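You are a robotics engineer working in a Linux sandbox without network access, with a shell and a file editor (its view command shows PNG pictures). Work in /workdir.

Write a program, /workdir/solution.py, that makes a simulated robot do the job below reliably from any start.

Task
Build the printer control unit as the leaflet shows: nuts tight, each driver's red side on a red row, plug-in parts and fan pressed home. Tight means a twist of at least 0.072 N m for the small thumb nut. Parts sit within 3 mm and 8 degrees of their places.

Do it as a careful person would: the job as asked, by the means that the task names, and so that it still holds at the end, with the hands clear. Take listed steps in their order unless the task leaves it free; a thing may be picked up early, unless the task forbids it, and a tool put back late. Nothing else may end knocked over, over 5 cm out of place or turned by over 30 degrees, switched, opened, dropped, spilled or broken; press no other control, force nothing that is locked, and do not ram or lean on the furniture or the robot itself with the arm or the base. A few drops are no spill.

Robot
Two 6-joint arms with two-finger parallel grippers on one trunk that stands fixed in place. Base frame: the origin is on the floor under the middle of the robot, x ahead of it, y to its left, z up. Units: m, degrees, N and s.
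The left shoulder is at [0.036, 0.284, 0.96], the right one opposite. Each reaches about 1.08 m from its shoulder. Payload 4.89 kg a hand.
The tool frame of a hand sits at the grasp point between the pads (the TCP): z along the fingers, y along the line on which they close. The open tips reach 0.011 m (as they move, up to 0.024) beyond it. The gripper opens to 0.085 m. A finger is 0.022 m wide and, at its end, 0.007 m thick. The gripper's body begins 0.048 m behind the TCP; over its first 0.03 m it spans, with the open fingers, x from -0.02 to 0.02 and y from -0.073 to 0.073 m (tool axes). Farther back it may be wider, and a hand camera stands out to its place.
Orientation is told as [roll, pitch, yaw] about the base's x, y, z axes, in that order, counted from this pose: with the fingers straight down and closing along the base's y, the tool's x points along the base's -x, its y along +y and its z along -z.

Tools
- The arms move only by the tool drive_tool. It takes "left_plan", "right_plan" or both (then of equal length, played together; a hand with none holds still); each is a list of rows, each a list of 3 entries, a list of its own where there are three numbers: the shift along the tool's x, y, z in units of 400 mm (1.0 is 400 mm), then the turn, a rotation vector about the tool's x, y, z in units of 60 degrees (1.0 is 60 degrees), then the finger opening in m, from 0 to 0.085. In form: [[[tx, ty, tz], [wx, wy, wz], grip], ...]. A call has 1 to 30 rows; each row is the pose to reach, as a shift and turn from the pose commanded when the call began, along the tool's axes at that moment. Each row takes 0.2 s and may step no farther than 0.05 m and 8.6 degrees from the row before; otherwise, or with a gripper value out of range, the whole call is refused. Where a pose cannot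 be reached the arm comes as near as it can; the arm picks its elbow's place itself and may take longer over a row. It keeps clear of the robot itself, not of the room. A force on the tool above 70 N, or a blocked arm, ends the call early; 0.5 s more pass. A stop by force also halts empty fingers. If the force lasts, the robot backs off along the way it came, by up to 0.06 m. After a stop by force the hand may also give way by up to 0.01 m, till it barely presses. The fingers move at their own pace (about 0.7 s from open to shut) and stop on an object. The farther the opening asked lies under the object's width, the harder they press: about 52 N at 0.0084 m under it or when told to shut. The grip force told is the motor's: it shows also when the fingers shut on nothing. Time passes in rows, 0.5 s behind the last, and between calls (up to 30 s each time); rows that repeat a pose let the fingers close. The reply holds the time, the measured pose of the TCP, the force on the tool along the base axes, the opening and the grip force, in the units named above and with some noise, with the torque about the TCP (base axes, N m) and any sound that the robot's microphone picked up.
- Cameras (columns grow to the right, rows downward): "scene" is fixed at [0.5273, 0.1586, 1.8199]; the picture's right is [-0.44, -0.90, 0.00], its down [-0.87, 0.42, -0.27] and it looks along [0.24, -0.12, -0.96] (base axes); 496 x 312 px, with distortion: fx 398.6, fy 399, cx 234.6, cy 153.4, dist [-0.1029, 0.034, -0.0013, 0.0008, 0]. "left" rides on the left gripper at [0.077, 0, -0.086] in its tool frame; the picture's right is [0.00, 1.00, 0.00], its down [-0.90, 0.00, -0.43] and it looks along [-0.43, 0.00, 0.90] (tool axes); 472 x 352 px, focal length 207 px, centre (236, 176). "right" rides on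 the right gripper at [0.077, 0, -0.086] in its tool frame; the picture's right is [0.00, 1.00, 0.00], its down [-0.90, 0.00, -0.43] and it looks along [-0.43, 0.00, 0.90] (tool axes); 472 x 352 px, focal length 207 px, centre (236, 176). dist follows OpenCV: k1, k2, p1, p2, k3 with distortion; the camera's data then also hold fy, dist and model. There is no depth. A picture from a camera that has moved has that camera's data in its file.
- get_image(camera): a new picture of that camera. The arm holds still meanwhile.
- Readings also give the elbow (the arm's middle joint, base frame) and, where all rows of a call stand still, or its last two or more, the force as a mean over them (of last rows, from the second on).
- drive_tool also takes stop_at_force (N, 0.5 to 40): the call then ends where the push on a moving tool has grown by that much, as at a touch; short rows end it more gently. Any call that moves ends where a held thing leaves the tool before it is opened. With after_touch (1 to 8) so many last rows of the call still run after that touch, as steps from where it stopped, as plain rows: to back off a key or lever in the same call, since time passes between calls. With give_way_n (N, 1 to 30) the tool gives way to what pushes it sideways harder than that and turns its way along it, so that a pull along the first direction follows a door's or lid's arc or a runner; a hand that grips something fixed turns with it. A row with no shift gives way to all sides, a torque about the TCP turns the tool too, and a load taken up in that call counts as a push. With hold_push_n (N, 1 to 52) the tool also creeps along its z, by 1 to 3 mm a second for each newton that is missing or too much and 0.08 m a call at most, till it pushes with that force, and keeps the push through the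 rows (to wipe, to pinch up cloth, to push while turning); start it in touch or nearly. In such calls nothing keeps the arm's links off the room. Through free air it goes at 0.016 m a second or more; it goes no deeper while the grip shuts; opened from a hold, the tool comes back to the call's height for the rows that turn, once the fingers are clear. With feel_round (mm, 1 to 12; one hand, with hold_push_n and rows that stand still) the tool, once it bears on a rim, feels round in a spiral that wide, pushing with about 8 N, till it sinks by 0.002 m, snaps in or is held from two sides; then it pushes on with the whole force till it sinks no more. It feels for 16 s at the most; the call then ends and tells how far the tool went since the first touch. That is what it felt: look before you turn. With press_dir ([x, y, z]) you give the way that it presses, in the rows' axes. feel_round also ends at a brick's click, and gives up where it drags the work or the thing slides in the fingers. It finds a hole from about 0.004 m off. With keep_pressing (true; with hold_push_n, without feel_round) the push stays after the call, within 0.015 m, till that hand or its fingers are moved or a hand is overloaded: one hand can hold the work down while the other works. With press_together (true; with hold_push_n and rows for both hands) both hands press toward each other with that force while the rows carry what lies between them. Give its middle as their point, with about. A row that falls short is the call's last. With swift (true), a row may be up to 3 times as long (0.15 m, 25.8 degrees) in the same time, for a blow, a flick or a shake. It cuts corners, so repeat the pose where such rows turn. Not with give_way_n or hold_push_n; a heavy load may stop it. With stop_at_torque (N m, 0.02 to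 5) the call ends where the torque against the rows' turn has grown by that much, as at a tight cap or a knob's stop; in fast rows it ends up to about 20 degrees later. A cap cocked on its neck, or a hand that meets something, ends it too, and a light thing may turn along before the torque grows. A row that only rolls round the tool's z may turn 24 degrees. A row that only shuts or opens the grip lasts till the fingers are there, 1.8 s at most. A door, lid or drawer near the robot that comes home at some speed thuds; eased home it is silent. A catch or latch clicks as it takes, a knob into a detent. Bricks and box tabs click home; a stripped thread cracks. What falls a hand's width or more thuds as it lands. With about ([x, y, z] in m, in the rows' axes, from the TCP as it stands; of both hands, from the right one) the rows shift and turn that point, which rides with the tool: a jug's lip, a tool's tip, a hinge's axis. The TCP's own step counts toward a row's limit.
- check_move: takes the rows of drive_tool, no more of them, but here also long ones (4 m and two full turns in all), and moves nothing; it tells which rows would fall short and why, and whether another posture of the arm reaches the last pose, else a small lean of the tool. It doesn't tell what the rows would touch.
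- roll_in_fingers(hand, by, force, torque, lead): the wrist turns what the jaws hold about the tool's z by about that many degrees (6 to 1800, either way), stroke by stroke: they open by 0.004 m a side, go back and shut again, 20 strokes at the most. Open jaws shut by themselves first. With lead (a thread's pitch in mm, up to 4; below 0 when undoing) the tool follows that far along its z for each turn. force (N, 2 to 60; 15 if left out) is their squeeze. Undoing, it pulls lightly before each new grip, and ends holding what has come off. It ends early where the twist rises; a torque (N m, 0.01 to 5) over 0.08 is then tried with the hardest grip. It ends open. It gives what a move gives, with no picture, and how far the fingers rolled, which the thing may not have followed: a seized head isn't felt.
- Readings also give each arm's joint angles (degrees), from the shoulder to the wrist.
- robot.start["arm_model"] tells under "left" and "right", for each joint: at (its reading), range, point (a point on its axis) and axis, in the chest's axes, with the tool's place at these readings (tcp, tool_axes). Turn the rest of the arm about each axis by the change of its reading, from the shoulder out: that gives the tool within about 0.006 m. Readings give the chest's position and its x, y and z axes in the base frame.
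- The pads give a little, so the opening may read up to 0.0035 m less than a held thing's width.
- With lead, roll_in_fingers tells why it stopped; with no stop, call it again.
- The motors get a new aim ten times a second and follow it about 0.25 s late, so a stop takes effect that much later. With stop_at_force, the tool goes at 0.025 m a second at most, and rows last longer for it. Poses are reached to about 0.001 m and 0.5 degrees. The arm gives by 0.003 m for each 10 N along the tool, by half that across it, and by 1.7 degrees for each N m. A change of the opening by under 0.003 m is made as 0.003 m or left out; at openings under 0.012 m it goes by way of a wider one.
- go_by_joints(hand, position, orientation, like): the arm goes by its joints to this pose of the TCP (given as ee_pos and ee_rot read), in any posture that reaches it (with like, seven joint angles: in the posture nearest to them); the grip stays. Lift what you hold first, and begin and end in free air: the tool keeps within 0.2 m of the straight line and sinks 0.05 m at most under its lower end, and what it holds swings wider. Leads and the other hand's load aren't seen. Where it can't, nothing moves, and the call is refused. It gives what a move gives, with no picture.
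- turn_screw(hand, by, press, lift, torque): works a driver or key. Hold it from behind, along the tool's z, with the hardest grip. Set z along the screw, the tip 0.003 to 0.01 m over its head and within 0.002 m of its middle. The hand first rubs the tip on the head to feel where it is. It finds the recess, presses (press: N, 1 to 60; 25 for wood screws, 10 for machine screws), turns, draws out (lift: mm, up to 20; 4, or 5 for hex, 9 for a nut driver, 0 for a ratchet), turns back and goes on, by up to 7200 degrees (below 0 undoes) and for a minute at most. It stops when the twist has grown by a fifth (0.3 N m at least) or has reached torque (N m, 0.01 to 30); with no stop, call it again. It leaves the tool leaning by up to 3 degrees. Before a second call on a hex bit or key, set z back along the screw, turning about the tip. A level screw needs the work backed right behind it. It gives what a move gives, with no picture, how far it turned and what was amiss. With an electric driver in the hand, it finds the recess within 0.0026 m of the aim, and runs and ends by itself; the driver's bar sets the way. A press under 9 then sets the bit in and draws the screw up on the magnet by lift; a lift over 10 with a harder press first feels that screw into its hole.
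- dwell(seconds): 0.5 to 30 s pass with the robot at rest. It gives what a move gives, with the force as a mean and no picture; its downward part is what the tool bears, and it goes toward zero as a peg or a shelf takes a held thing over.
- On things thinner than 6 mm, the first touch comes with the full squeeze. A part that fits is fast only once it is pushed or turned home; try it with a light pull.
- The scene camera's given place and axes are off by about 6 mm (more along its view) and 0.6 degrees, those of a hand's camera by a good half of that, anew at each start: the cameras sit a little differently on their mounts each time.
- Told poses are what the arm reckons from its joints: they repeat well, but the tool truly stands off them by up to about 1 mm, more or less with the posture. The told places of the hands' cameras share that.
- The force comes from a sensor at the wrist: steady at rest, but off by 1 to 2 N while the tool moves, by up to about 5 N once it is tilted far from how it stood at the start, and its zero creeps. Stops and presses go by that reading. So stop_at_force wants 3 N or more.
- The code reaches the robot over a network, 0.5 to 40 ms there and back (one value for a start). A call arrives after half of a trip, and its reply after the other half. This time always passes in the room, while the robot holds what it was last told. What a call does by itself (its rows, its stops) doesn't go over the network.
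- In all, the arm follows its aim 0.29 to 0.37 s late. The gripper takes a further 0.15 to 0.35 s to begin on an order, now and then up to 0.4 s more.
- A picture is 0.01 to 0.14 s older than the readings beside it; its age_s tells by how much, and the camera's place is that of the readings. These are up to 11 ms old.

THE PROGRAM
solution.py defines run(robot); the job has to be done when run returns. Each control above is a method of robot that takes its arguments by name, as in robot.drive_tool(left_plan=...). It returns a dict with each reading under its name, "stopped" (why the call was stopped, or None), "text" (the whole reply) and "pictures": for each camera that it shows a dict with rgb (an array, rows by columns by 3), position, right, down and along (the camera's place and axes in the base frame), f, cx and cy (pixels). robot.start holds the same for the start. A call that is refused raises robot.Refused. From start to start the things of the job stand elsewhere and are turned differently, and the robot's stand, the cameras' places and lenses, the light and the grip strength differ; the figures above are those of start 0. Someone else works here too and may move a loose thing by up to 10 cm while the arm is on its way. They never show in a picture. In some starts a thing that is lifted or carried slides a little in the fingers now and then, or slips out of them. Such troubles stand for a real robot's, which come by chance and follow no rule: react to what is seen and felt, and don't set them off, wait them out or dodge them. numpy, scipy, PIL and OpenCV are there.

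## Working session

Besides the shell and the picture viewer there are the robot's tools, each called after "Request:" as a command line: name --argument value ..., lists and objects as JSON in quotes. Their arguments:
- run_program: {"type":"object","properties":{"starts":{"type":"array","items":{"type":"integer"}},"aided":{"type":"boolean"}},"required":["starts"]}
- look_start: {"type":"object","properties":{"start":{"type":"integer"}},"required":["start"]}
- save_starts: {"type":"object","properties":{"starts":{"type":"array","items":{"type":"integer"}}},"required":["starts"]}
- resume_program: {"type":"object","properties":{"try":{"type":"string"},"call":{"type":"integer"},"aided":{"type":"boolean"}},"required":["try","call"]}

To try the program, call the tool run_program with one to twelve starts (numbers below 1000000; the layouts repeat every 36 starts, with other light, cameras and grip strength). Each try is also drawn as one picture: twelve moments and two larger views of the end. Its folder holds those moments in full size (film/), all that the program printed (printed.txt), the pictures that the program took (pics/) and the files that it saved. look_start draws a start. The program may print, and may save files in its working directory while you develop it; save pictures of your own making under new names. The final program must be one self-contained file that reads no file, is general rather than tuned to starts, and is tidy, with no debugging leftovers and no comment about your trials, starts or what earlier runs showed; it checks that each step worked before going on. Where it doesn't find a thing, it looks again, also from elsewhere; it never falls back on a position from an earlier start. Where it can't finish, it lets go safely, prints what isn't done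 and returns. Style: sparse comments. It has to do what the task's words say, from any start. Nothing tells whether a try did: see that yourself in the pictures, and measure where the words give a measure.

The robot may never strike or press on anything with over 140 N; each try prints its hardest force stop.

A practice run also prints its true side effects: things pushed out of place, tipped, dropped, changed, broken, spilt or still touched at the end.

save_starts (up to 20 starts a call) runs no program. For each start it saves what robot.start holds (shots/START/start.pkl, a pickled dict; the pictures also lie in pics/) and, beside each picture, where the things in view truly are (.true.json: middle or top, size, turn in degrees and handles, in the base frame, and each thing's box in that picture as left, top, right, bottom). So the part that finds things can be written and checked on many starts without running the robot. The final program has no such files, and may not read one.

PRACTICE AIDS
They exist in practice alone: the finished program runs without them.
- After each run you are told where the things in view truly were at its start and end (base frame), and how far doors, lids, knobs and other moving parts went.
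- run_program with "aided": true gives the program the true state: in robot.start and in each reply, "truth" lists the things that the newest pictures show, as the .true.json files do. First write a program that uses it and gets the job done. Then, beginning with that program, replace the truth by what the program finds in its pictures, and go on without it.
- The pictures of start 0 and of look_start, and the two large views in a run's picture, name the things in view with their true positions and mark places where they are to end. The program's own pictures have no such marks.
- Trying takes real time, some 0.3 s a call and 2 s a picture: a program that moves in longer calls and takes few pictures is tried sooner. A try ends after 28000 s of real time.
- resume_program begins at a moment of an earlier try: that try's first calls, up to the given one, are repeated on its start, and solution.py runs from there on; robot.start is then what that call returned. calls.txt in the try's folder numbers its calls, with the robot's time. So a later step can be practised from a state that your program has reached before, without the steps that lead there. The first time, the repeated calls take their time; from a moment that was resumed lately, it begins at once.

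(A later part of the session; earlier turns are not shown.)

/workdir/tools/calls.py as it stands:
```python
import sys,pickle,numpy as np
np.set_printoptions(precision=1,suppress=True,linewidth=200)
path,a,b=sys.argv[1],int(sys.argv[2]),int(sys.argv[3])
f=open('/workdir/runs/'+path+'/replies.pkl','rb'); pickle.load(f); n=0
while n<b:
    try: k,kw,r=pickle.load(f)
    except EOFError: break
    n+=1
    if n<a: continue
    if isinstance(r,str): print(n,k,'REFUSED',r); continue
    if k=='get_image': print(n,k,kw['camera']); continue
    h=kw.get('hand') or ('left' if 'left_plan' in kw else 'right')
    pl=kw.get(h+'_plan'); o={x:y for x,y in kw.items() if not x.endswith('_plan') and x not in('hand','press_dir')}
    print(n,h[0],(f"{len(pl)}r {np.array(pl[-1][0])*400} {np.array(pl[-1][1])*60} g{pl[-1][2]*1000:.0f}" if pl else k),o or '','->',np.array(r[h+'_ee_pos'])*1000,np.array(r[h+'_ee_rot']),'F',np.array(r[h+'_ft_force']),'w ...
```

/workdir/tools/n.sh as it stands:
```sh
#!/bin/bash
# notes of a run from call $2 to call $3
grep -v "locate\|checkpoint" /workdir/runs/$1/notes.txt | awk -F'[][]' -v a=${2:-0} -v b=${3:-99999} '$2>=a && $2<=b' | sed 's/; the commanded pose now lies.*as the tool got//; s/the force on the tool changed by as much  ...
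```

```bash
cd /workdir; for s in 23 4 30; do tools/n.sh 023_start$s 100 999 130 | grep "taker\|handover\|hold .*fuse\|QUART\|SETBACK\|touch .*fuse\|felt" | cut -c1-110; echo; done; tools/n.sh 023_start18 105 999 150 | grep -v "grip width" | head -50
```

```text
[108]   felt: rise 0.1
[168] hold red fuse 34 q 0.48 0.48 4 moved [ 0.58 -0.01  0.16] [-0.   0.3  0. ] w 17.9
[171] taker q 0.47 support 31 [-0.  -0.4 -0. ] [ 0. -0.  0.] short 0.0
[173] handover touched False [-0.6  0.1 -0.4] width 5.6 of 5.2 [-2.   0.8  2.7] [1.5 2.  2.1]
[178] hold red fuse 36 q 0.6 0.6 6 moved [ 0.67 -0.    0.18] [ 0.1  0.3 -0. ] w 5.3
[186] touch red fuse 2.2 rise 7.1 [0.1 0.2]
[191] touch red fuse 0.0 rise 7.8 [ 0.4 -0.4]
[192]   felt: rise 0.9
[212] hold blue fuse 40 q 0.52 0.52 4 moved [ 0.17  0.   -0.14] [ 0.  -1.5 -0. ] w 17.9
[215] taker q 0.54 support 35 [ 0.  -0.5 -0. ] [ 0.  0. -0.] short 0.0
[217] handover touched False [-0.4 -0.1 -0.2] width 5.3 of 5.2 [-1.5  1.8  2.9] [-0.1  0.8  2.7]
[222] hold blue fuse 42 q 0.51 0.51 6 moved [0.33 0.01 0.09] [-0.9  0.1  0. ] w 5.3
[230] touch blue fuse 2.2 rise 7.5 [-0.  -0.2]
[233] touch blue fuse 0.0 rise 8.0 [-0.3 -0.3]
[234]   felt: rise 1.2
[258] taker q 0.60 support 45 [0.4 0.7 0.3] [-0.1  0.   0.1] short 0.0
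[260] handover touched False [ 0.7  0.1 -0.8] width 16.0 of 15.9 [-1.5  1.9  3.3] [-0.5  1.5  2.9]
[291] QUARTER
[297] taker q 0.34 support 16 [-0.5  0.7 -0.4] [-0.1 -0.   0.1] short 2.8
[299] handover touched False [0.  0.1 0.1] width 16.0 of 14.8 [-1.1 -0.5  3.5] [-1.   3.5  3.1]
[314]   felt: rise 0.5

[184] hold red fuse 35 q 0.48 0.48 3 moved [-0.39 -0.06 -0.13] [ 0.  -0.5  0. ] w 18.2
[187] taker q 0.61 support 24 [ 0.  -0.3 -0. ] [-0.   0.  -0.1] short 0.0
[189] handover touched False [0.3 0.2 0.1] width 5.6 of 5.2 [0.2 1.1 1.8] [-0.4  1.3 -2.9]
[194] hold red fuse 37 q 0.54 0.54 6 moved [ 0.33 -0.02  0.06] [ 0.6  0.2 -0. ] w 5.3
[202] touch red fuse -2.2 rise 7.6 [-0.1 -0.4]
[207] touch red fuse 0.0 rise 4.5 [0.3 0.3]
[229] hold blue fuse 41 q 0.61 0.61 4 moved [ 0.36 -0.02  0.13] [0.  0.3 0. ] w 18.2
[232] taker q 0.59 support 27 [ 0.   0.2 -0.1] [-0. -0. -0.] short 0.0
[234] handover touched False [-0.3 -0.  -0.7] width 5.6 of 5.2 [ 0.4  2.1 -3.6] [-1.   0.1  1.2]
[239] hold blue fuse 43 q 0.63 0.63 6 moved [ 0.05  0.01 -0.01] [-0.9  0.1  0. ] w 5.3
[245] touch blue fuse -2.2 rise 6.4 [-0.3  0.1]
[249] touch blue fuse 0.0 rise 6.9 [-0.3  0.5]
[250]   felt: rise 0.6
[273] taker q 0.59 support 34 [-0.3  0.2 -0.3] [-0.1  0.   0.1] short 0.0
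[275] handover touched False [-0.  -0.1  0.6] width 12.5 of 12.1 [-0.6  1.   1.2] [ 0.4  0.9 -3.1]
[326] taker q 0.72 support 52 [ 0.  -0.3  0.7] [-0.1 -0.3  0.1] short 0.0
[328] handover touched False [0.1 0.2 0.5] width 15.8 of 16.2 [-0.6 -0.2  0.8] [ 1.1  1.3 -3.5]
[344]   felt: rise 4.9

[120]   felt: rise 0.3
[147] hold red fuse 32 q 0.41 0.41 4 moved [-0.16  0.01 -0.2 ] [-0.  -1.3  0. ] w 18.0
[150] taker q 0.37 support 13 [0.2 0.3 0.1] [ 0.  0. -0.] short 0.0
[152] handover touched False [-0.7 -0.2 -0.1] width 5.3 of 5.2 [-0.8  3.4  1.8] [ 1.7 -2.1  1. ]
[157] hold red fuse 34 q 0.45 0.45 6 moved [-0.48  0.   -0.12] [-0.1 -0.2  0. ] w 5.3
[165] touch red fuse -2.2 rise 7.3 [-0.3  0. ]
[169] touch red fuse 0.0 rise 5.1 [0.1 0.6]
[204] hold blue fuse 39 q 0.59 0.59 4 moved [-0.31 -0.   -0.16] [ 0.  -0.6 -0. ] w 18.0
[207] taker q 0.28 support 17 [0.2 1.3 0.1] [ 0.  0. -0.] short 0.0
[209] handover touched False [0.2 0.2 0.1] width 5.3 of 5.2 [-0.9  4.1  2.2] [ 2.1 -2.1  1.4]
[214] hold blue fuse 41 q 0.42 0.42 6 moved [-0.1  -0.   -0.02] [ 0.3 -0.  -0. ] w 5.3
[221] touch blue fuse -2.2 rise 7.9 [0.  0.3]
[224] touch blue fuse 0.0 rise 5.0 [-0.3 -0.4]
[249] taker q 0.67 support 62 [-0.6 -0.4 -0.3] [-0.1 -0.2  0.1] short 0.0
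[251] handover touched False [ 0.4 -0.   0.1] width 16.0 of 15.9 [ 2.  -1.6  1.4] [-0.7  3.1  1.5]
[290] taker q 0.72 support 44 [0.4 0.6 0.4] [ 0.1 -0.   0.2] short 0.0
[292] handover touched False [-0.2 -0.2 -0.1] width 15.6 of 14.8 [-1.1  4.1  1.2] [ 2.4 -1.7  1.9]
[307]   felt: rise 1.4

[105] === slot 13 red fuse
[114] descent red fuse move lowest False touched False early 0.1 [0.  0.3 0.5]
[115] brace [[-0.6667 -0.7305 -0.148   0.8395]
[120]    | stopped in row 10: the force on the tool passed its limit at 215 N (the readings are from after the stop) 
[120] lifted stopped in row 10: the force on the tool passed its limit at 215 N (the readings are from after the stop); the commanded pose is now the 
[121] SETBACK red fuse Setback('it slipped from the fingers') check_grip
[122] lost red fuse
[133] descent red fuse set lowest False touched False early -0.4 [ 0.  -0.4  0.4]
[134] brace None
[137] hold red fuse 33 q 0.4 0.4 6 moved [-0.34 -0.01 -0.06] [ 1.1 -0.1 -0. ] w 5.1
[138]    | stopped in row 15: the held thing left the tool 
[138] SETBACK red fuse Setback('the left arm did not arrive: stopped in row 15: the held thing left the tool; the commanded pose is now the measured o
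[139] lost red fuse
[152] gone red fuse
[164] descent red fuse move lowest True touched True early 8.5 [-0.1  0.2  0.4]
[167] SETBACK red fuse Setback('the fingers did not get hold of it') take
[173] descent red fuse move lowest True touched True early 9.4 [-0.3  0.2  1.7]
[176] SETBACK red fuse Setback('the fingers did not get hold of it') take
[184] gone red fuse
[194] SETBACK red fuse Missing('it is not to be seen') pick
[242] descent red fuse move lowest True touched True early 8.2 [ 0.  -0.1  1.4]
[245] SETBACK red fuse Setback('the fingers did not get hold of it') take
[246] === slot 14 blue fuse
[254] draw out blue fuse True [-1.9586 -0.2763  2.9994] [-30.  -0.  -0.] [ 0.4067  0.     -0.9135]
[263] descent blue fuse move lowest True touched True early -0.2 [0.7 0.2 1.7]
[267] SETBACK blue fuse Setback('the left arm did not arrive: None') travel
[281] draw out blue fuse True [-2.8087 -0.3335 23.2204] [ 7.7646 28.9778 -0.    ] [ 0.2079  0.     -0.9781]
[289] gone blue fuse
[302] SETBACK blue fuse Setback('the left arm did not arrive: None') travel
[302] memory MB 380 cpu 1498
```

View /workdir/runs/023_start18/film.png

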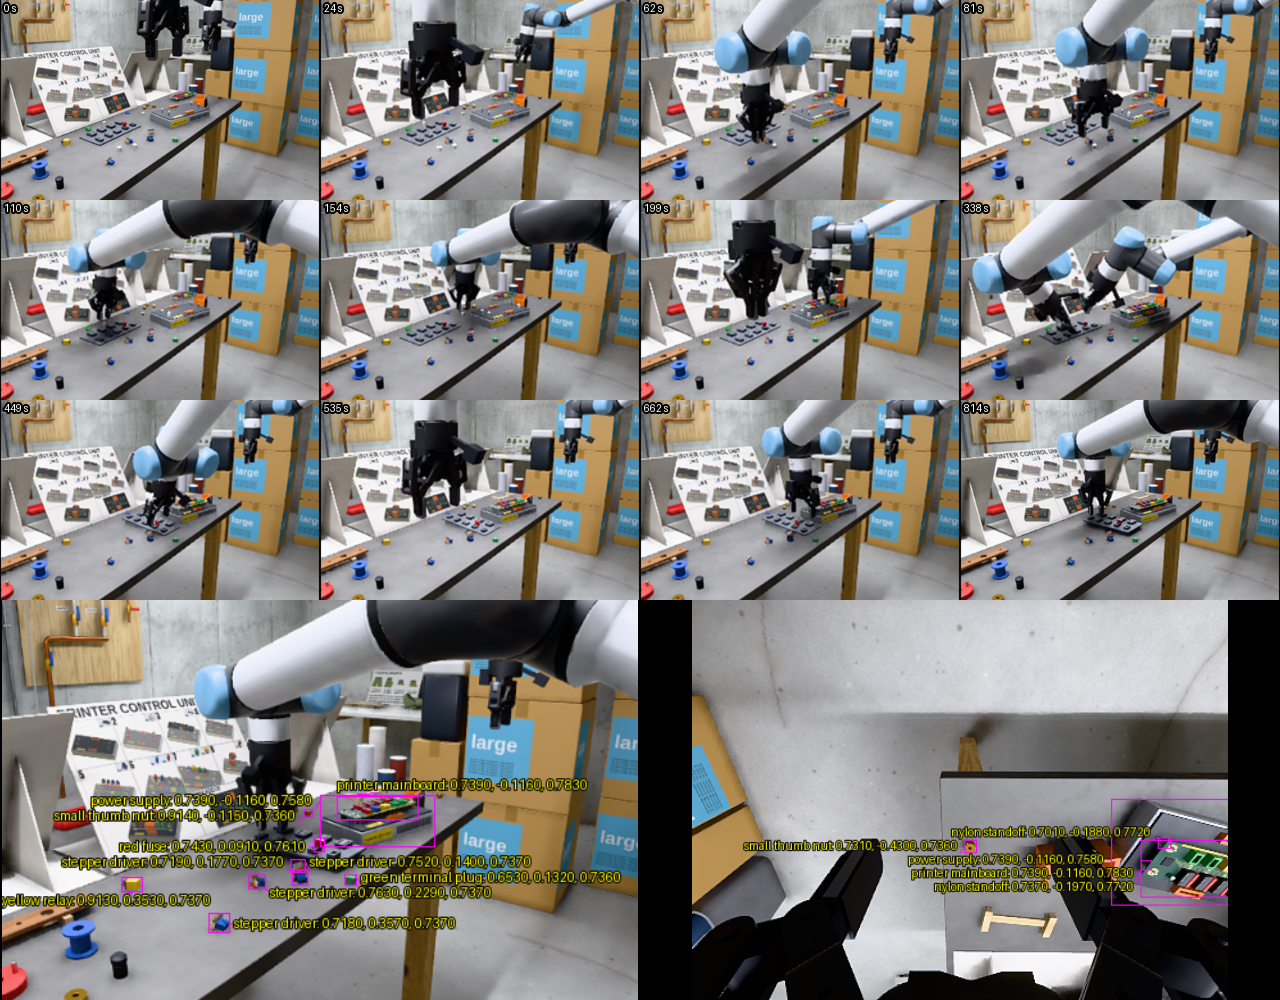

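```bash
cd /workdir && ls && wc -l dev/*.py && cat tools/build.sh && python3 tools/calls.py 023_start18 112 124
```

```text
__pycache__
dev
pics
runs
shots
solution.py
start0
tools
v
    39 dev/base0.py
    86 dev/base1.py
     1 dev/cp.py
    67 dev/debug.py
    13 dev/e1.py
    30 dev/e2.py
    37 dev/e3.py
    41 dev/e4.py
    20 dev/e5.py
    61 dev/fitparts.py
    17 dev/g1.py
    17 dev/g2.py
    18 dev/g3.py
    18 dev/g4.py
    15 dev/g5.py
     2 dev/g6.py
    16 dev/g7.py
     1 dev/g8.py
    79 dev/p1_geo.py
   147 dev/p2_shape.py
   142 dev/p3_models.py
   285 dev/p4_vision.py
   175 dev/p5_arm.py
   397 dev/p6_scene.py
   104 dev/p7_grasps.py
   559 dev/p8_job.py
   403 dev/p9_build.py
  2790 total
#!/bin/bash
cd /workdir; cat dev/p[1-9]_*.py > solution.py; for f in "$@"; do cat dev/$f.py >> solution.py; done; python3 -m py_compile solution.py && wc -l solution.py
112 r 6r [ 0.2 -1.3 12.8] [-3.5 -0.   1.5] g33  -> [824.5 155.  786.1] [ -0.7 -35.8   1.5] F [-0.1  0.7  0.5] w33.3 t 320.1  
113 r 1r [ 0.  0. -0.] [ 0. -0.  0.] g33  -> [824.5 155.1 786.2] [ -0.7 -35.8   1.5] F [-0.3  0.8  0.7] w33.3 t 320.9  
114 r 6r [ 0.2  0.3 17.8] [ 0.2 -0.2  0.1] g33 {'stop_at_force': 4} -> [835.1 155.3 772. ] [ -0.7 -35.8   1. ] F [0.  0.3 0.5] w33.3 t 322.9  
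115 r 1r [ 0. -0.  0.] [0. 0. 0.] g0  -> [835.1 155.3 772. ] [ -0.7 -35.8   0.9] F [-0.9  0.   0.4] w19.2 t 324.3  
116 l 16r [-245.9 -190.   116.5] [ 28.7  21.9 -43.3] g0  -> [846.1 249.8 813.4] [-19.2  29.9  39.7] F [0.5 1.5 1.4] w0.0 t 330.0  
117 l 4r [-1.2  0.8 44.9] [ 0.2 -0.2 -0.1] g0  -> [839.5 226.2 776.3] [-19.8  30.   39.4] F [0.5 2.1 1.5] w0.0 t 331.5  
118 l 6r [-11.2   6.5  18.4] [-0.3 -0.3 -0.3] g0 {'stop_at_force': 4} -> [839.7 226.6 761.8] [-19.2  29.5  40.2] F [0.9 2.2 1.6] w0.0 t 333.2 stopped in row 6 (left ha 
119 l 6r [-0. -0. -0.] [-0. -0. -0.] g0 {'hold_push_n': 50, 'keep_pressing': True} -> [839.6 227.1 761.4] [-20.1  30.   39.7] F [-15.5   3.1  50.7] w0.0 t 335.1  
120 r 10r [-17.6  -0.3 -42.3] [ 0. -0.  0.] g0 {'stop_at_force': 40} -> [825.2 155.7 817.8] [ -0.7 -35.9   0.9] F [0.  0.4 0.4] w0.0 t 338.2 stopped in row 10 (left h 
121 l 6r [ 10.   -6.1 -66.2] [0. 0. 0.] g0  -> [849.9 256.6 823.7] [-20.7  29.9  39.5] F [0.7 1.7 0.7] w0.0 t 340.1  
122 r 1r [ 0. -0.  0.] [0. 0. 0.] g0  -> [825.4 155.7 816.6] [ -0.7 -35.9   1. ] F [-0.3  0.4  0.3] w0.0 t 341.0  
123 l 15r [ 118.8  262.1 -156.8] [-29.8 -21.6  43.6] g0  -> [599.6 439.8 929.5] [ 0.2 -0.1 -0.1] F [-0.2 -0.3  0.5] w0.0 t 344.8  
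124 r 9r [24.3 -8.5 14.1] [-8.9 23.8  3.6] g85  -> [813.5 146.5 791.4] [  9.4 -12.1  -1.4] F [0.1 0.  0.2] w85.1 t 348.5  
```

```bash
cd /workdir && cat dev/p8_job.py
```

```text
# ---------------------------------------------------------------- moving about

class Workcell:
    """Both arms, and what they know of the table."""

    def __init__(self, robot):
        readings = dict(robot.start)
        self.arms = [Arm(robot, hand, readings) for hand in HANDS]
        self.scene = Scene()

    def other(self, arm):
        return self.arms[arm is self.arms[0]]

    def room(self, arm, T, opening):
        """Free mm round the hand and what it holds, the table included."""
        solids = [(gripper(round(opening)), T)] + ([(arm.held.shape, T @ arm.hold)] if arm.held else [])
        return min(min(self.scene.room(*solid), self.scene.height(*solid)) for solid in solids)

    def route(self, arm, T, opening):
        """Poses that lead up, across and down to T, clear of everything known."""
        scene, start, hand = self.scene, arm.pose, gripper(round(opening))
        first, last = joints(arm.hand, start), joints(arm.hand, T)
        count = int(max(gap(start, T)[0] / 35, np.abs(last - first).max() / 12)) + 1
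        stations = [frame(start[:3, 3] * (1 - t) + T[:3, 3] * t, tool_pose(arm.hand, first * (1 - t) + last * t))
                    for t in np.linspace(0, 1, count + 1)]
        ceiling = 35 if arm.held or count < 3 else 100
        lifts = []
        for S in stations:
            S[0, 3] -= max(apply(S, hand.corners)[:, 0].max() + 0.016 - scene.back, 0) * (count > 2)
            lift = max(ceiling - scene.height(hand, S), 0)
            while lift < 150 and self.room(arm, shifted(S, Z * lift * MM), opening) < (15 if count > 2 else 5):
                lift += 10
            lifts.append(lift)
        for k, S in enumerate(stations):
            S[2, 3] += max(lifts[max(k - 1, 0):k + 2]) * MM
            while joints(arm.hand, S)[2] < JOINT_LOW[2]:
                S[:2, 3] += unit(SHOULDER * MIRROR[arm.hand] - S[:3, 3])[:2] * 3 * MM
        path, step = [start], 25 if arm.held else 40
        for S in stations[:1] * 2 + stations[1:] + stations[-1:] + [T]:
            path += straight(path[-1], S, step)
        return path[1:]

    def travel(self, arm, T, opening=None, alone=True):
        if alone:
            self.park(self.other(arm))
        widest = arm.width if opening is None else max(arm.width, opening)
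        stopped = arm.follow(self.route(arm, T, np.clip(widest, 0, 85)) + [T], opening)
        if stopped or gap(arm.pose, T)[0] > 5:
            raise Setback(f'the {arm.hand} arm did not arrive: {stopped}')

    def park(self, arm):
        place = np.array([0.6, 0.44, self.scene.table + 0.2]) * MIRROR[arm.hand]
        if np.linalg.norm(arm.pose[:3, 3] - place) > 0.02:
            self.travel(arm, downward(place), alone=False)

    def vantage(self, point, arms=None, unlike=()):
        """An arm and a pose for a close look at a point, from another side than the given views."""
        options = []
        for arm, yaw, lean, distance in itertools.product(arms or self.arms, range(0, 360, 30), (0, 15, 30), (55, 80, 110)):
            outward = unit((point - SHOULDER * MIRROR[arm.hand]) * (1, 1, 0))
            T = above(frame(point, rot(np.cross(outward, Z) * lean * DEG) @ rot(Z * yaw * DEG) @ DOWN), distance)
            sight = unit(apply(T, CAMERA[:3, 3]) - point)
            if not arm.held and arm.leeway(T, shifted(T, Z * 0.04)) > 0:
                cost = np.abs(joints(arm.hand, T) - joints(arm.hand, arm.pose)).max() / 150 + distance / 40
                cost += 3 * ramp(sight[2], 0.9, 1) + 3 * ramp(sight[2], 0.7, 0.4)
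                cost += sum(3 * ramp(sight @ unit(view.pose[:3, 3] - point), 0.8, 1) for view in unlike)
                options.append((cost, arm, T))
        for _, arm, T in sorted(options, key=lambda option: option[0]):
            if self.room(arm, T, 85) > 10 and not self.scene.hidden(T @ arm.mount, point):
                return arm, T
        raise Setback('found no place to look from')

    def sweep(self):
        """Pictures of the whole table, each arm taking its own half."""
        views = []
        for arm in self.arms:
            for x, pitch, ys in ((0.73, 0, (0.09, 0.29, 0.49)), (0.87, -10, (0.49, 0.29, 0.09))):
                for y in ys:
                    if arm.line(downward(np.array([x, y, 0.9]) * MIRROR[arm.hand], 0, pitch), 85, rest=1):
                        raise Setback('an arm was stopped above the table')
                    views.append(arm.look())
            arm.line(downward(np.array([0.6, 0.44, 0.93]) * MIRROR[arm.hand]))
        return views

    def survey(self):
        """Finds everything on the table anew, but for what is built already."""
        scene, first = self.scene, self.scene.sides is None
        for arm in self.arms if not first else ():
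            self.park(arm)
        views = self.sweep()
        for arm in self.arms if first else ():
            arm.mount = find_mount([view for view in views if view.arm is arm][1])
        T = scene.find_large('supply', 'warm', views, np.arange(0.69, 0.78, 0.02) if first else [scene.table])
        if T is None:
            raise Setback('the supply is not to be seen')
        T = refine(SHAPES['supply'], T, nearest_views(views, T[:3, 3], 5), (3, 3, 5 if first else 0.3, 0.05, 0.05, 1)).pose
        if first:
            scene.things, scene.table = [Thing('supply', T)], T[2, 3]
            scene.things[0].placed = True
            scene.find_bounds(views)
        scene.shift(scene.one('supply'), T)
        scene.things = [thing for thing in scene.things if thing.placed or thing.kind == 'rest']
        if not scene.one('board'):
            T = scene.find_large('board', 'blue', views, scene.table + np.array([12] if first else [0, 12, 30, 50]) * MM)
            if T is None:
                raise Setback('the board is not to be seen')
            scene.things.append(Thing('board', T))
        if first:
            calibrate(views, scene.things)
            scene.table = scene.one('supply').pose[2, 3]
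            scene.things.append(Thing('rest', scene.one('board').pose))
        scene.find_caddy(views)
        scene.take_in(views)
        scene.sides = [extreme(thing.centre[1] for thing in scene.things if thing.kind != 'other') for extreme in (min, max)]

    def look_at(self, point, target=None, unlike=(), wanted=None):
        arm, T = self.vantage(point, unlike=unlike)
        self.travel(arm, T, 85)
        view = arm.look()
        self.scene.review(view, target, wanted)
        return view

    def search(self, kind, near, radius):
        """Looks closely at the table, outward from a point, until one more thing of a kind turns up."""
        scene, views, known = self.scene, [], len(self.scene.loose(kind))
        grid = itertools.product(np.arange(scene.front + 0.02, scene.back - 0.01, 0.035), np.arange(-0.56, 0.6, 0.035))
        points = [near * (1, 1, 0)] + [np.array([x, y, 0]) for x, y in grid]
        points = sorted((point for point in points if np.linalg.norm(point - points[0]) < radius),
                        key=lambda point: np.linalg.norm(point - points[0]))
        for wanted, point in itertools.product((1, 2), points):
            point = point + Z * (scene.table + 8 * MM)
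            while min(thing.distance(point) for thing in scene.things if thing.placed) < 0:
                point = point + Z * 8 * MM
            seen = [view for view in scene.witnesses(views, point) if np.linalg.norm(view.pose[:3, 3] - point) < 0.25]
            if len(seen) < wanted:
                with contextlib.suppress(Setback):
                    views.append(self.look_at(point, None, seen, kind))
                if len(scene.loose(kind)) > known:
                    return


# ---------------------------------------------------------------- taking, passing and putting down

class Handler(Workcell):
    def __init__(self, robot):
        super().__init__(robot)
        self.misses = []

    def grasp_room(self, thing, grasp):
        """How to carry out a grasp here: its cost, the tool's pose and the opening to come in with; or None."""
        scene, shut = self.scene, gripper(round(grasp.width))
        T = thing.pose @ grasp.tool
        floor = 0.8 + (scene.height(*thing.solid) if thing.kind not in LANDMARK else 0)
        deepest = max(max(floor, 0.8) - scene.height(shut, T), 0) / -T[2, 2]
        for short in (0, 1, 2, 3, 5, 7, 9, 11):
            S = above(T, deepest + short)
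            if bite(thing.shape, inv(thing.pose) @ S, grasp.width) < (1.4 if short < 4 or grasp.use == 'move' else 4):
                return None
            if scene.room(shut, S, [thing]) > 0.3:
                break
        else:
            return None
        options = []
        for margin in (14, 9, 6):
            opening = max(round(grasp.width + margin), 13)
            room = min(scene.room(gripper(opening), above(S, back)) for back in (2, 14, 28))
            options.append((0.6 * max(3.5 - room, 0) + (14 - margin) / 10 + short / 3, S, opening, room))
            if room > 3.5:
                break
        best = min(options, key=lambda option: option[0])
        return best[:3] if best[3] > 0.8 else None

    def best_grasp(self, things, uses):
        """The cheapest workable way to take one of the things; uses(arm, thing, grasp, T) tells the cost of what follows."""
        best = (np.inf,)
        for least, grasps in ((0, usual_grasps), (6, awkward_grasps)):
            options = [(self.grasp_cost(arm, thing, grasp), arm, thing, grasp)
                       for thing in things if best[0] > least for grasp in grasps(thing) for arm in self.arms]
            for cost, arm, thing, grasp in sorted(options, key=lambda option: option[0]):
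                if cost >= best[0]:
                    break
                way = self.grasp_room(thing, grasp)
                if way and cost + way[0] < best[0]:
                    extra = uses(arm, thing, grasp, way[1])
                    if extra is not None and self.scene.lodged(thing) and self.brace(self.other(arm), way[1]) is None:
                        extra += 10
                    if extra is not None and cost + way[0] + extra < best[0]:
                        best = (cost + way[0] + extra, arm, thing, grasp, *way[1:])
        return best[1:] or None

    def grasp_cost(self, arm, thing, grasp):
        T = thing.pose @ grasp.tool
        if T[2, 2] > -0.6 or arm.leeway(T, above(T, 45)) <= 0:
            return np.inf
        cost = grasp.cost + 2 * (1 + T[2, 2]) + np.abs(joints(arm.hand, T) - joints(arm.hand, arm.pose)).max() / 200
        alike = [np.linalg.norm(miss[:3, 3] - T[:3, 3]) < 10 * MM and abs(miss[:3, 1] @ T[:3, 1]) > 0.95 for miss in self.misses]
        cost += 4 * (grasp.use != 'move' and thing.perched(self.scene))
        return cost + 2.5 * sum(alike) + thing.failures + 4 * ramp(thing.quality, 0.55, 0.3)

    def pick(self, find, uses):
        """Takes one of the things that find() gives, after a fresh look at it from above the grasp."""
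        scene, looks, vanished = self.scene, [], []
        for _ in range(12):
            things = find()
            if not things:
                raise Missing('it is not to be seen')
            unsure = [thing for thing in things if thing.perched(scene) and len(thing.views) < 2 and thing.failures < 2]
            if unsure:
                unsure[0].failures += 1
                self.look_at(unsure[0].centre, unsure[0], scene.recent)
                continue
            plan = self.best_grasp([thing for thing in things if thing.perched(scene)] or things, uses)
            if not plan:
                thing = min(things, key=lambda thing: thing.failures)
                thing.failures += 1
                if thing.failures >= 2 and not self.draw_out(thing) and thing.failures >= 4:
                    raise Setback('there is no way to take hold of it')
                self.look_at(thing.centre, thing, thing.views[:2])
                continue
            arm, thing, grasp, T, opening = plan
            for back, wide in ((35, 85), (35, opening + 20), (50, 85), (50, opening), (70, opening)):
                if self.room(arm, above(T, back), min(wide, 85)) > 8:
                    break
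            blind = (thing.failures >= 2 or any(np.linalg.norm(thing.centre - point) < 12 * MM for point in vanished)
                     or scene.exposure(above(T, back) @ arm.mount, thing) < 0.5)
            distance, angle = gap(arm.pose, T)
            if looks and thing.views[:1] == looks[-1:] and (blind or looks[-1].arm is arm and distance < 90 and angle < 50):
                return self.take(*plan)
            count = len(scene.loose(thing.kind))
            if blind:
                looks.append(self.look_at(thing.centre, thing, looks))
            else:
                self.travel(arm, above(T, back), min(wide, 85))
                looks.append(arm.look())
                scene.review(looks[-1], thing)
            if len(scene.loose(thing.kind)) < count:
                NOTE('gone', thing.kind)
                vanished.append(thing.centre)
                self.search(thing.kind, thing.centre, 0.13)
        raise Setback('it could not be made out well enough')

    def strokes(self, thing):
        """The ways to slide a thing with a fingertip on its top to where it can be gripped: arm, first pose, shift."""
        scene, hand, dots = self.scene, gripper(0), apply(thing.pose, thing.shape.dots)
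        top = dots[dots[:, 2] > dots[:, 2].max() - 1.5 * MM].mean(0)
        poses = [downward(top, yaw, lean) for lean in (0, -12, 12, -24, 24, -36, 36) for yaw in range(0, 360, 15)]
        poses = [T @ frame(np.array([(PAD - 2) * np.sign(T[2, 0].round(3)), 0, -fingertip(0)]) * MM) for T in poses]
        poses = [(arm, T) for T in poses for arm in self.arms
                 if arm.leeway(T, above(T, 30)) > 0 and scene.room(hand, shifted(T, Z * MM), [thing]) > 0.3]
        raised = shifted(thing.pose, Z * 1.5 * MM)
        least = min(scene.room(thing.shape, raised, [thing]), 1) - 1
        for distance, turn in itertools.product((30, 55, 80), sorted(range(-165, 181, 15), key=abs)):
            shift = rot(Z * turn * DEG) @ X * -distance * MM
            steps = np.outer(np.linspace(0, 1, distance // 4)[1:], shift)
            if (top + shift)[0] < scene.front + 0.04 or any(scene.room(thing.shape, shifted(raised, step), [thing]) < least for step in steps):
                continue
            scene.things.remove(thing)
            grippable = self.best_grasp([Thing(thing.kind, shifted(thing.pose, shift * 0.7))], lambda *_: 0)
            scene.things.append(thing)
            for arm, T in poses if grippable else ():
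                if arm.leeway(shifted(T, shift)) > 0 and all(scene.room(hand, shifted(T, step + Z * MM), [thing]) > 0.3 for step in steps):
                    yield arm, T, shift

    def draw_out(self, thing):
        """Slides a small part that the fingers cannot get round to a freer place; tells whether there was a way."""
        arm, T, shift = next(self.strokes(thing) if thing.shape.radius < 0.03 else iter(()), (None,) * 3)
< truncated lines 267-310 >
...sp

    def lift(self, arm, helper):
        """Lifts what has just been gripped, with the helper on the caddy if there is one; leaves it if it sits fast."""
        start = arm.pose
        raised = shifted(start, Z * (30 if helper else 9) * MM)
        stuck = arm.follow(straight(start, raised, 5) + straight(raised, above(raised, 18), 6), stop_at_force=40 if helper else 6)
        NOTE('lifted', stuck, arm.force, arm.width) if helper else 0
        stuck = (stuck or np.linalg.norm(arm.force) > 7) and arm.gripping
        if stuck:
            self.misses.append(start)
            arm.line(start, step=5)
            self.let_go(arm)
        if helper:
            helper.ease_off()
            helper.line(shifted(above(helper.pose, 50), Z * 20 * MM), step=12)
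        if stuck:
            raise Setback('it is stuck')
        self.check_grip(arm)

    def brace(self, helper, busy):
        """A pose in which a hand's fingertips hold the caddy down against a pull at the tool pose busy; or None."""
        scene, caddy, hand, busy = self.scene, self.scene.one('caddy'), gripper(0), Thing('other', busy, gripper(20))
        points = np.array(list(itertools.product(range(-65, 66, 13), range(-30, 31, 15), [24]))) * MM
        half, pull = caddy.shape.half[0, :2], apply(inv(caddy.pose), busy.pose[:3, 3])[:2]
        leverage = np.min([(half + side * points[:, :2]) / np.maximum(half + side * pull, MM) for side in BOTH], (0, 2))
        for point in apply(caddy.pose, points[np.argsort(-leverage)[:np.sum(leverage > 0.5)]]):
            outward = unit((point - SHOULDER * MIRROR[helper.hand]) * (1, 1, 0))
            for lean, swing, yaw in itertools.product((15, 25, 35), (0, -30, 30, -60, 60, -90, 90, -120, 120), range(0, 360, 45)):
                R = rot(np.cross(rot(Z * swing * DEG) @ outward, Z) * lean * DEG) @ rot(Z * yaw * DEG) @ DOWN
                T = above(frame(point, R), fingertip(0))
                if ((above(T, 240) - above(busy.pose, 240))[1, 3] * MIRROR[helper.hand][1] > 0.18 and helper.leeway(T, above(T, 50)) > 2
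                        and min(busy.distance(apply(shifted(T, Z * z), hand.dots[::5])).min() for z in (-0.02, 0.02)) > 10 * MM
                        and scene.room(hand, shifted(T, -Z * 15 * MM), [caddy]) > 3):
                    return T
        return None

    def hold_caddy(self, arm):
        """Has the other hand hold the caddy down while this one pulls a part out of it; gives that hand, or None."""
        helper = self.other(arm)
        T = self.brace(helper, arm.pose)
        NOTE('brace', T)
        if T is None:
            return None
        self.reach_in(helper, above(T, 45), 0)
        helper.line(T, step=12)
        helper.line(shifted(T, -Z * 22 * MM), step=4, stop_at_force=4)
        helper.follow([helper.pose] * 6, hold_push_n=50, press_dir=(-helper.pose[2, :3]).tolist(), keep_pressing=True)
        return helper

    def reach_in(self, arm, T, opening):
        """Brings a hand close to the other one, which stays where it is."""
        busy = self.other(arm)
        self.scene.things.append(Thing('other', busy.pose, gripper(round(busy.span))))
        try:
            self.travel(arm, T, opening, alone=False)
        finally:
            self.scene.things.pop()

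    def check_grip(self, arm):
        if not arm.gripping:
            raise Setback('it slipped from the fingers')
        if not arm.fitting:
            arm.span, arm.shaken = arm.width, True

    def measure_hold(self, arm, view):
        """Finds how the part sits in the fingers now; it may have slid, and a fuse rocks on its narrow head."""
        self.check_grip(arm)
        kind, shape, T, others = arm.held.kind, arm.held.shape, view.tool @ arm.hold, self.scene.others(None)
        pivot = frame(apply(view.tool, Z * (fingertip(arm.span) - 4) * MM), view.tool)
        rocks = kind in FUSES and arm.span < 8
        roll, pitch = 6 if rocks else 0.7, 0.3 if kind in ROUND else 3
        fits = [refine(shape, T, [view], (1.5, 0.25, 1, roll, pitch, 0.7), others, pivot, (3, 2, 1.5))]
        slides, spreads = [(3, 0, 0), (-3, 0, 0), (0, 3, 0)], (1.5, 0.25, 1.5, roll, 4, 0.7)
        if arm.shaken or fits[0].quality < 0.2:
            slides = itertools.product((-4, 0, 4), (-3, 0, 3, 6, 9), (-8, 0, 8))
            spreads = (2, 2, 2, max(roll, 3), 4, 3) if arm.shaken else spreads
        elif kind not in FUSES:
            slides += [(0, 0, 8), (0, 0, -8)]
        starts = [frame(np.array([x, 0, z]) * MM) @ spin(Y, pitch) for x, z, pitch in slides]
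        for start in starts + [spin(X, 8), spin(X, -8)] * rocks:
            fit = refine(shape, pivot @ start @ inv(pivot) @ T, [view], spreads, others, pivot, (3, 2, 1.5))
            fits += [fit] * bool(bite(shape, inv(fit.pose) @ view.tool, arm.span) > 1 or arm.shaken)
        fit = max(fits, key=lambda fit: fit.quality + 0.13 * (fit is fits[0]))
        change = inv(pivot) @ fit.pose @ inv(T) @ pivot
        NOTE('hold', kind, view.number, 'q', round(fits[0].quality, 2), round(fit.quality, 2), len(fits), 'moved', (change[:3, 3] / MM).round(2), (rotvec(change) / DEG).round(1), 'w %.1f' % arm.width)
        arm.seen = fit.quality > 0.4 and kind not in FUSES
        if fit.quality > 0.15:
            arm.hold = inv(view.tool) @ fit.pose
        if arm.shaken and fit.quality < 0.4:
            raise Setback('it has turned in the fingers')
        arm.shaken = False
        if kind == 'driver' and arm.hold[2, 2] < -0.9 and turned_round(view, view.tool @ arm.hold):
            NOTE('FLIP')
            arm.hold = arm.hold @ spin(Z, 180)

    def inspect(self, arm, R):
        """Measures the held part against a bare patch of the table, with the tool turned as given."""
        points, free, far = self.spots(arm.pose[:3, 3])
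        centre = apply(arm.hold, arm.held.shape.centre)
        for k, back in itertools.product(np.argsort(far / 100 + 5 * ramp(free, 35, 10))[:60], (45, 75, 105)):
            T = frame(points[k] - R @ (centre + unit(centre - arm.mount[:3, 3]) * back * MM), R)
            if arm.leeway(T) > 0 and self.room(arm, T, arm.span) > 10:
                self.travel(arm, T)
                return self.measure_hold(arm, arm.look())
        return self.measure_hold(arm, arm.look())

    def let_go(self, arm, margin=10, back=25):
        thing = arm.held
        thing.pose, thing.views = arm.pose @ arm.hold, []
        arm.grip(max(arm.span + margin, 12.5))
        arm.held = None
        if thing not in self.scene.things:
            self.scene.things.append(thing)
        arm.line(above(arm.pose, back), step=8)
        return thing

    def spots(self, near, step=0.02):
        """Places on the table with how much free room they have, in mm, and how far they are from a point."""
        scene = self.scene
        points = np.array(list(itertools.product(np.arange(scene.front + 0.03, scene.back - 0.07, step),
                                                 np.arange(*scene.sides, step), [scene.table + 5 * MM])))
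        free = np.min([thing.distance(points) for thing in scene.things], 0)
        return points, free / MM, np.linalg.norm((points - near)[:, :2], axis=1) / MM

    def meeting(self, giver, grasp):
        """A pose of the part, low over the table, where the other hand can take it with this grasp; and its cost."""
        taker, own = self.other(giver), inv(giver.hold)
        local = axes(unit(own[:3, 2] - grasp.tool[:3, 2]), -unit(own[:3, 2] + grasp.tool[:3, 2]))
        points, free, far = self.spots(giver.pose[:3, 3], 0.04)
        costs = far / 150 + 3 * ramp(free, 50, 0) + 3 * ramp(points[:, 0] - self.scene.front, 0.12, 0.03) + 4 * np.abs(points[:, 1])
        options = [(costs[k] + abs(yaw) / 40 + abs(tip) / 15 + height / 40, k, yaw, tip, height) for k in np.argsort(costs)[:25]
                   for yaw in (0, -20, 20, -40, 40) for tip in (0, -12, 12) for height in (55, 80, 115)]
        facing = axes(-Y * MIRROR[giver.hand], Z)
        for cost, k, yaw, tip, height in sorted(options):
            R = rot(Z * yaw * DEG) @ rot(X * tip * DEG) @ facing @ local.T
            P = frame(points[k] + Z * height * MM - R @ giver.held.shape.centre, R)
            A, B = P @ own, P @ grasp.tool
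            if (giver.leeway(A, above(A, 50)) > 2 and taker.leeway(B, above(B, 50)) > 2
                    and self.room(giver, A, giver.span + 12) > 14 and self.room(taker, B, grasp.width + 12) > 14):
                return cost, P
        return None

    def fitted(self, giver, grasp):
        """The other hand's tool pose on the part, drawn back until its fingers clear the giver's; or None."""
        own = gripper(round(giver.span))
        for tool in (above(grasp.tool, short) for short in (0, 0.7, 1.4, 2.1, 2.8)):
            fingers = [apply(giver.hold @ tool, gripper(round(grasp.width + margin)).dots) for margin in (0, 12)]
            if own.distance(np.concatenate(fingers)).min() > 1.2 * MM and bite(giver.held.shape, tool, grasp.width) > 3.2:
                return tool
        return None

    def hand_over(self, giver, grasps):
        """Passes the part to the other hand, which takes it with one of the grasps."""
        taker, thing = self.other(giver), giver.held
        options = [(self.fitted(giver, grasp), cost + grasp.cost, grasp) for cost, grasp in grasps]
        options = [(cost + gap(tool, grasp.tool)[0], grasp) for tool, cost, grasp in options if tool is not None]
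        options = [(self.meeting(giver, grasp), cost, grasp) for cost, grasp in sorted(options, key=lambda option: option[0])[:8]]
        options = [(found[0] + cost, found[1], grasp) for found, cost, grasp in options if found]
        if not options:
            raise Setback('the hands cannot meet')
        _, P, grasp = min(options, key=lambda option: option[0])
        self.travel(giver, P @ inv(giver.hold))
        self.measure_hold(giver, giver.look())
        tool, opening = self.fitted(giver, grasp), grasp.width + 12
        if tool is None:
            raise Setback('it has slid too far into the fingers to be passed on')
        T = giver.pose @ giver.hold @ tool
        self.reach_in(taker, above(T, 45), opening)
        self.check_grip(giver)
        taker.line(above(T, 16), step=12, rest=1)
        fit = refine(thing.shape, T @ inv(tool), [taker.look()], (1, 1.5, 1, 1, 1, 1),
                     [(gripper(round(giver.span)), giver.pose)], T @ frame(Z * 20 * MM), (3, 2, 1.5))
        NOTE('taker', 'q %.2f' % fit.quality, 'support %.0f' % fit.support, (fit.x[:3] / MM).round(1), (fit.x[3:] / DEG).round(1), 'short %.1f' % gap(tool, grasp.tool)[0])
        if fit.quality > 0.25:
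            T = T @ frame(Y * np.clip(fit.x[1], -2.5 * MM, 2.5 * MM))
        touched = taker.line(T, step=4, rest=1, stop_at_force=4)
        off = apply(inv(T), taker.pose[:3, 3]) / MM
        taker.span = grasp.width
        if off[2] > -2:
            if touched or abs(off[1]) > 0.4:
                taker.line(above(T, bool(touched) * (1 - off[2])), rest=1)
            off = apply(inv(T), taker.pose[:3, 3]) / MM
            taker.grip(0)
        NOTE('handover', 'touched', bool(touched), off.round(1), 'width %.1f of %.1f' % (taker.width, grasp.width), giver.force, taker.force)
        if not taker.fitting:
            taker.grip(opening)
            taker.line(above(T, 50), step=12)
            raise Setback('the other hand did not get hold of it')
        giver.grip(max(giver.span + 12, 13))
        giver.held, taker.held, taker.hold, taker.shaken = None, thing, frame(off * (-MM, 0, -MM)) @ inv(tool), False
        giver.line(above(giver.pose, 50), step=12)
        self.check_grip(taker)
        return taker

    def resting_place(self, arm, thing, hold, width, pickers=(), keep_out=None, use=None):
        """A tool pose that lays the thing down where one of the pickers can take it well; or None.

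        Without pickers the thing goes down just as it is held, wherever there is room.
        """
        scene, shape, kind = self.scene, thing.shape, thing.kind
        points, free, far = self.spots(thing.centre)
        if keep_out:
            free = np.minimum(free, keep_out(points))
        free -= min(shape.radius / MM, 55)
        costs = far / 100 + 6 * ramp(free, 35, 8) + 3 * ramp(points[:, 0] - scene.front - shape.radius, 0.06, 0.01)
        good = [k for k in np.argsort(costs) if free[k] > 8 and points[k, 0] > scene.front + min(shape.radius, 0.05) + 0.01
                and any(picker.spans(points[k]) for picker in pickers or [arm])][:40]
        level, up = thing.pose[:3, :3], thing.pose[2, :3]
        if pickers:
            rests = [R @ rest for rest in RESTS[kind] for R in turns(kind) if -0.5 < rest[2] and (rest[2] < 0.9 or kind in STANDING)]
            rest = max(rests, key=lambda rest: rest @ up - abs(rest @ inv(hold)[:3, 1]))
            level = level @ Rotation.align_vectors([up], [rest])[0].as_matrix()
        shut, yaws = gripper(round(width)), sorted(range(-150, 181, 30), key=abs)
        for k, yaw in itertools.product(good, yaws):
            R = rot(Z * yaw * DEG) @ level
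            P = frame(points[k] - R @ shape.centre, R)
            P[2, 3] -= scene.height(shape, P) * MM
            T = P @ inv(hold)
            T[2, 3] -= min(scene.height(shut, T), 0) * MM
            if (T[2, 2] < -0.55 and arm.leeway(T, above(T, 30)) > 0 and scene.room(gripper(round(width + 12)), T) > 6
                    and scene.room(shape, P) > 8 and (not pickers or self.takeable(Thing(kind, P), pickers, use))):
                return T
        return None

    def takeable(self, thing, pickers, use):
        """Whether one of the pickers could take the thing with room to spare, by a grasp that use gives a cost for."""
        for grasp, picker in itertools.product(top_grasps(thing.kind) + side_grasps(thing.kind), pickers):
            T = thing.pose @ grasp.tool
            if T[2, 2] < -0.9 and picker.leeway(T, above(T, 45)) > 5 and (not use or use(picker, grasp, grasp.tool) is not None):
                way = self.grasp_room(thing, grasp)
                if way and self.scene.room(gripper(way[2]), way[1], [thing]) > 8:
                    return True
        return False

    def put_down(self, arm, pickers, keep_out=None, use=None):
        arm.held.pose = arm.pose @ arm.hold
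        for wanted in (pickers, ()):
            T = self.resting_place(arm, arm.held, arm.hold, arm.span, wanted, keep_out, use)
            if T is not None:
                self.travel(arm, shifted(T, Z * 15 * MM))
                self.check_grip(arm)
                return self.set_free(arm, 20)
        raise Setback('there is no place to put it down')

    def set_free(self, arm, depth):
        """Lowers the held thing until it touches, and lets it go."""
        if arm.line(shifted(arm.pose, -Z * depth * MM), step=4, rest=1, stop_at_force=4):
            arm.line(shifted(arm.pose, Z * 0.6 * MM))
        return self.let_go(arm)
```

```bash
cd /workdir && sed -n 262,312p dev/p8_job.py
```

```text
                    yield arm, T, shift

    def draw_out(self, thing):
        """Slides a small part that the fingers cannot get round to a freer place; tells whether there was a way."""
        arm, T, shift = next(self.strokes(thing) if thing.shape.radius < 0.03 else iter(()), (None,) * 3)
        if not arm:
            return False
        self.travel(arm, above(T, 20), 0)
        self.scene.recent = []
        touched = arm.line(shifted(T, -Z * 3 * MM), step=3, rest=1, stop_at_force=3)
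        NOTE('draw out', thing.kind, bool(touched), (arm.pose[:3, 3] - T[:3, 3]) / MM, shift / MM, T[:3, 2])
        if touched and arm.pose[2, 3] < T[2, 3] + 3 * MM:
            arm.line(shifted(arm.pose, shift), step=3, hold_push_n=4, press_dir=(-arm.pose[2, :3]).tolist(), stop_at_force=12)
            thing.pose, thing.views = shifted(thing.pose, (arm.pose[:3, 3] - T[:3, 3]) * (1, 1, 0)), []
        arm.line(above(arm.pose, 25), step=8)
        return True

    def take(self, arm, thing, grasp, T, opening):
        scene, shut = self.scene, gripper(round(grasp.width))
        self.travel(arm, above(T, 18), opening)
        scene.recent = []
        arm.grip(opening)
        advance = fingertip(grasp.width) - fingertip(opening)
        lowest = thing.kind not in LANDMARK and scene.height(shut, T) < scene.height(*thing.solid) + 1.3
        touched = arm.line(above(T, -(2.2 + advance) * lowest), step=4, rest=1, stop_at_force=4)
        early = -apply(inv(T), arm.pose[:3, 3])[2] / MM
        NOTE('descent', thing.kind, grasp.use, 'lowest', lowest, 'touched', bool(touched), 'early %.1f' % early, arm.force)
        if touched:
            arm.line(above(arm.pose, 0.8 + max(advance, 0)))
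        hold = inv(T if touched and lowest and early < 1 else arm.pose) @ thing.pose
        arm.span = grasp.width
        if not touched or early < 2:
            arm.grip(0)
        NOTE('grip', 'width %.1f of %.1f' % (arm.width, grasp.width))
        if grasp.use == 'move' and arm.gripping and 2.5 < arm.width < grasp.width + 6:
            arm.span = arm.width
        if not arm.fitting:
            self.misses.append(T)
            arm.grip(opening)
            arm.line(above(T, 30), step=10)
            raise Setback('the fingers did not get hold of it')
        if thing.kind == 'relay' and abs(hold[1, 2]) < 0.3 and (arm.width > 15.5) != (abs(hold[1, 0]) > 0.7):
            NOTE('QUARTER')
            hold, arm.span = hold @ spin(Z, 90), arm.width
        arm.held, arm.hold, arm.shaken = thing, hold, False
        if thing.kind != 'supply':
            scene.things.remove(thing)
            self.lift(arm, scene.lodged(thing) and self.hold_caddy(arm))
        return arm, grasp

    def lift(self, arm, helper):
```

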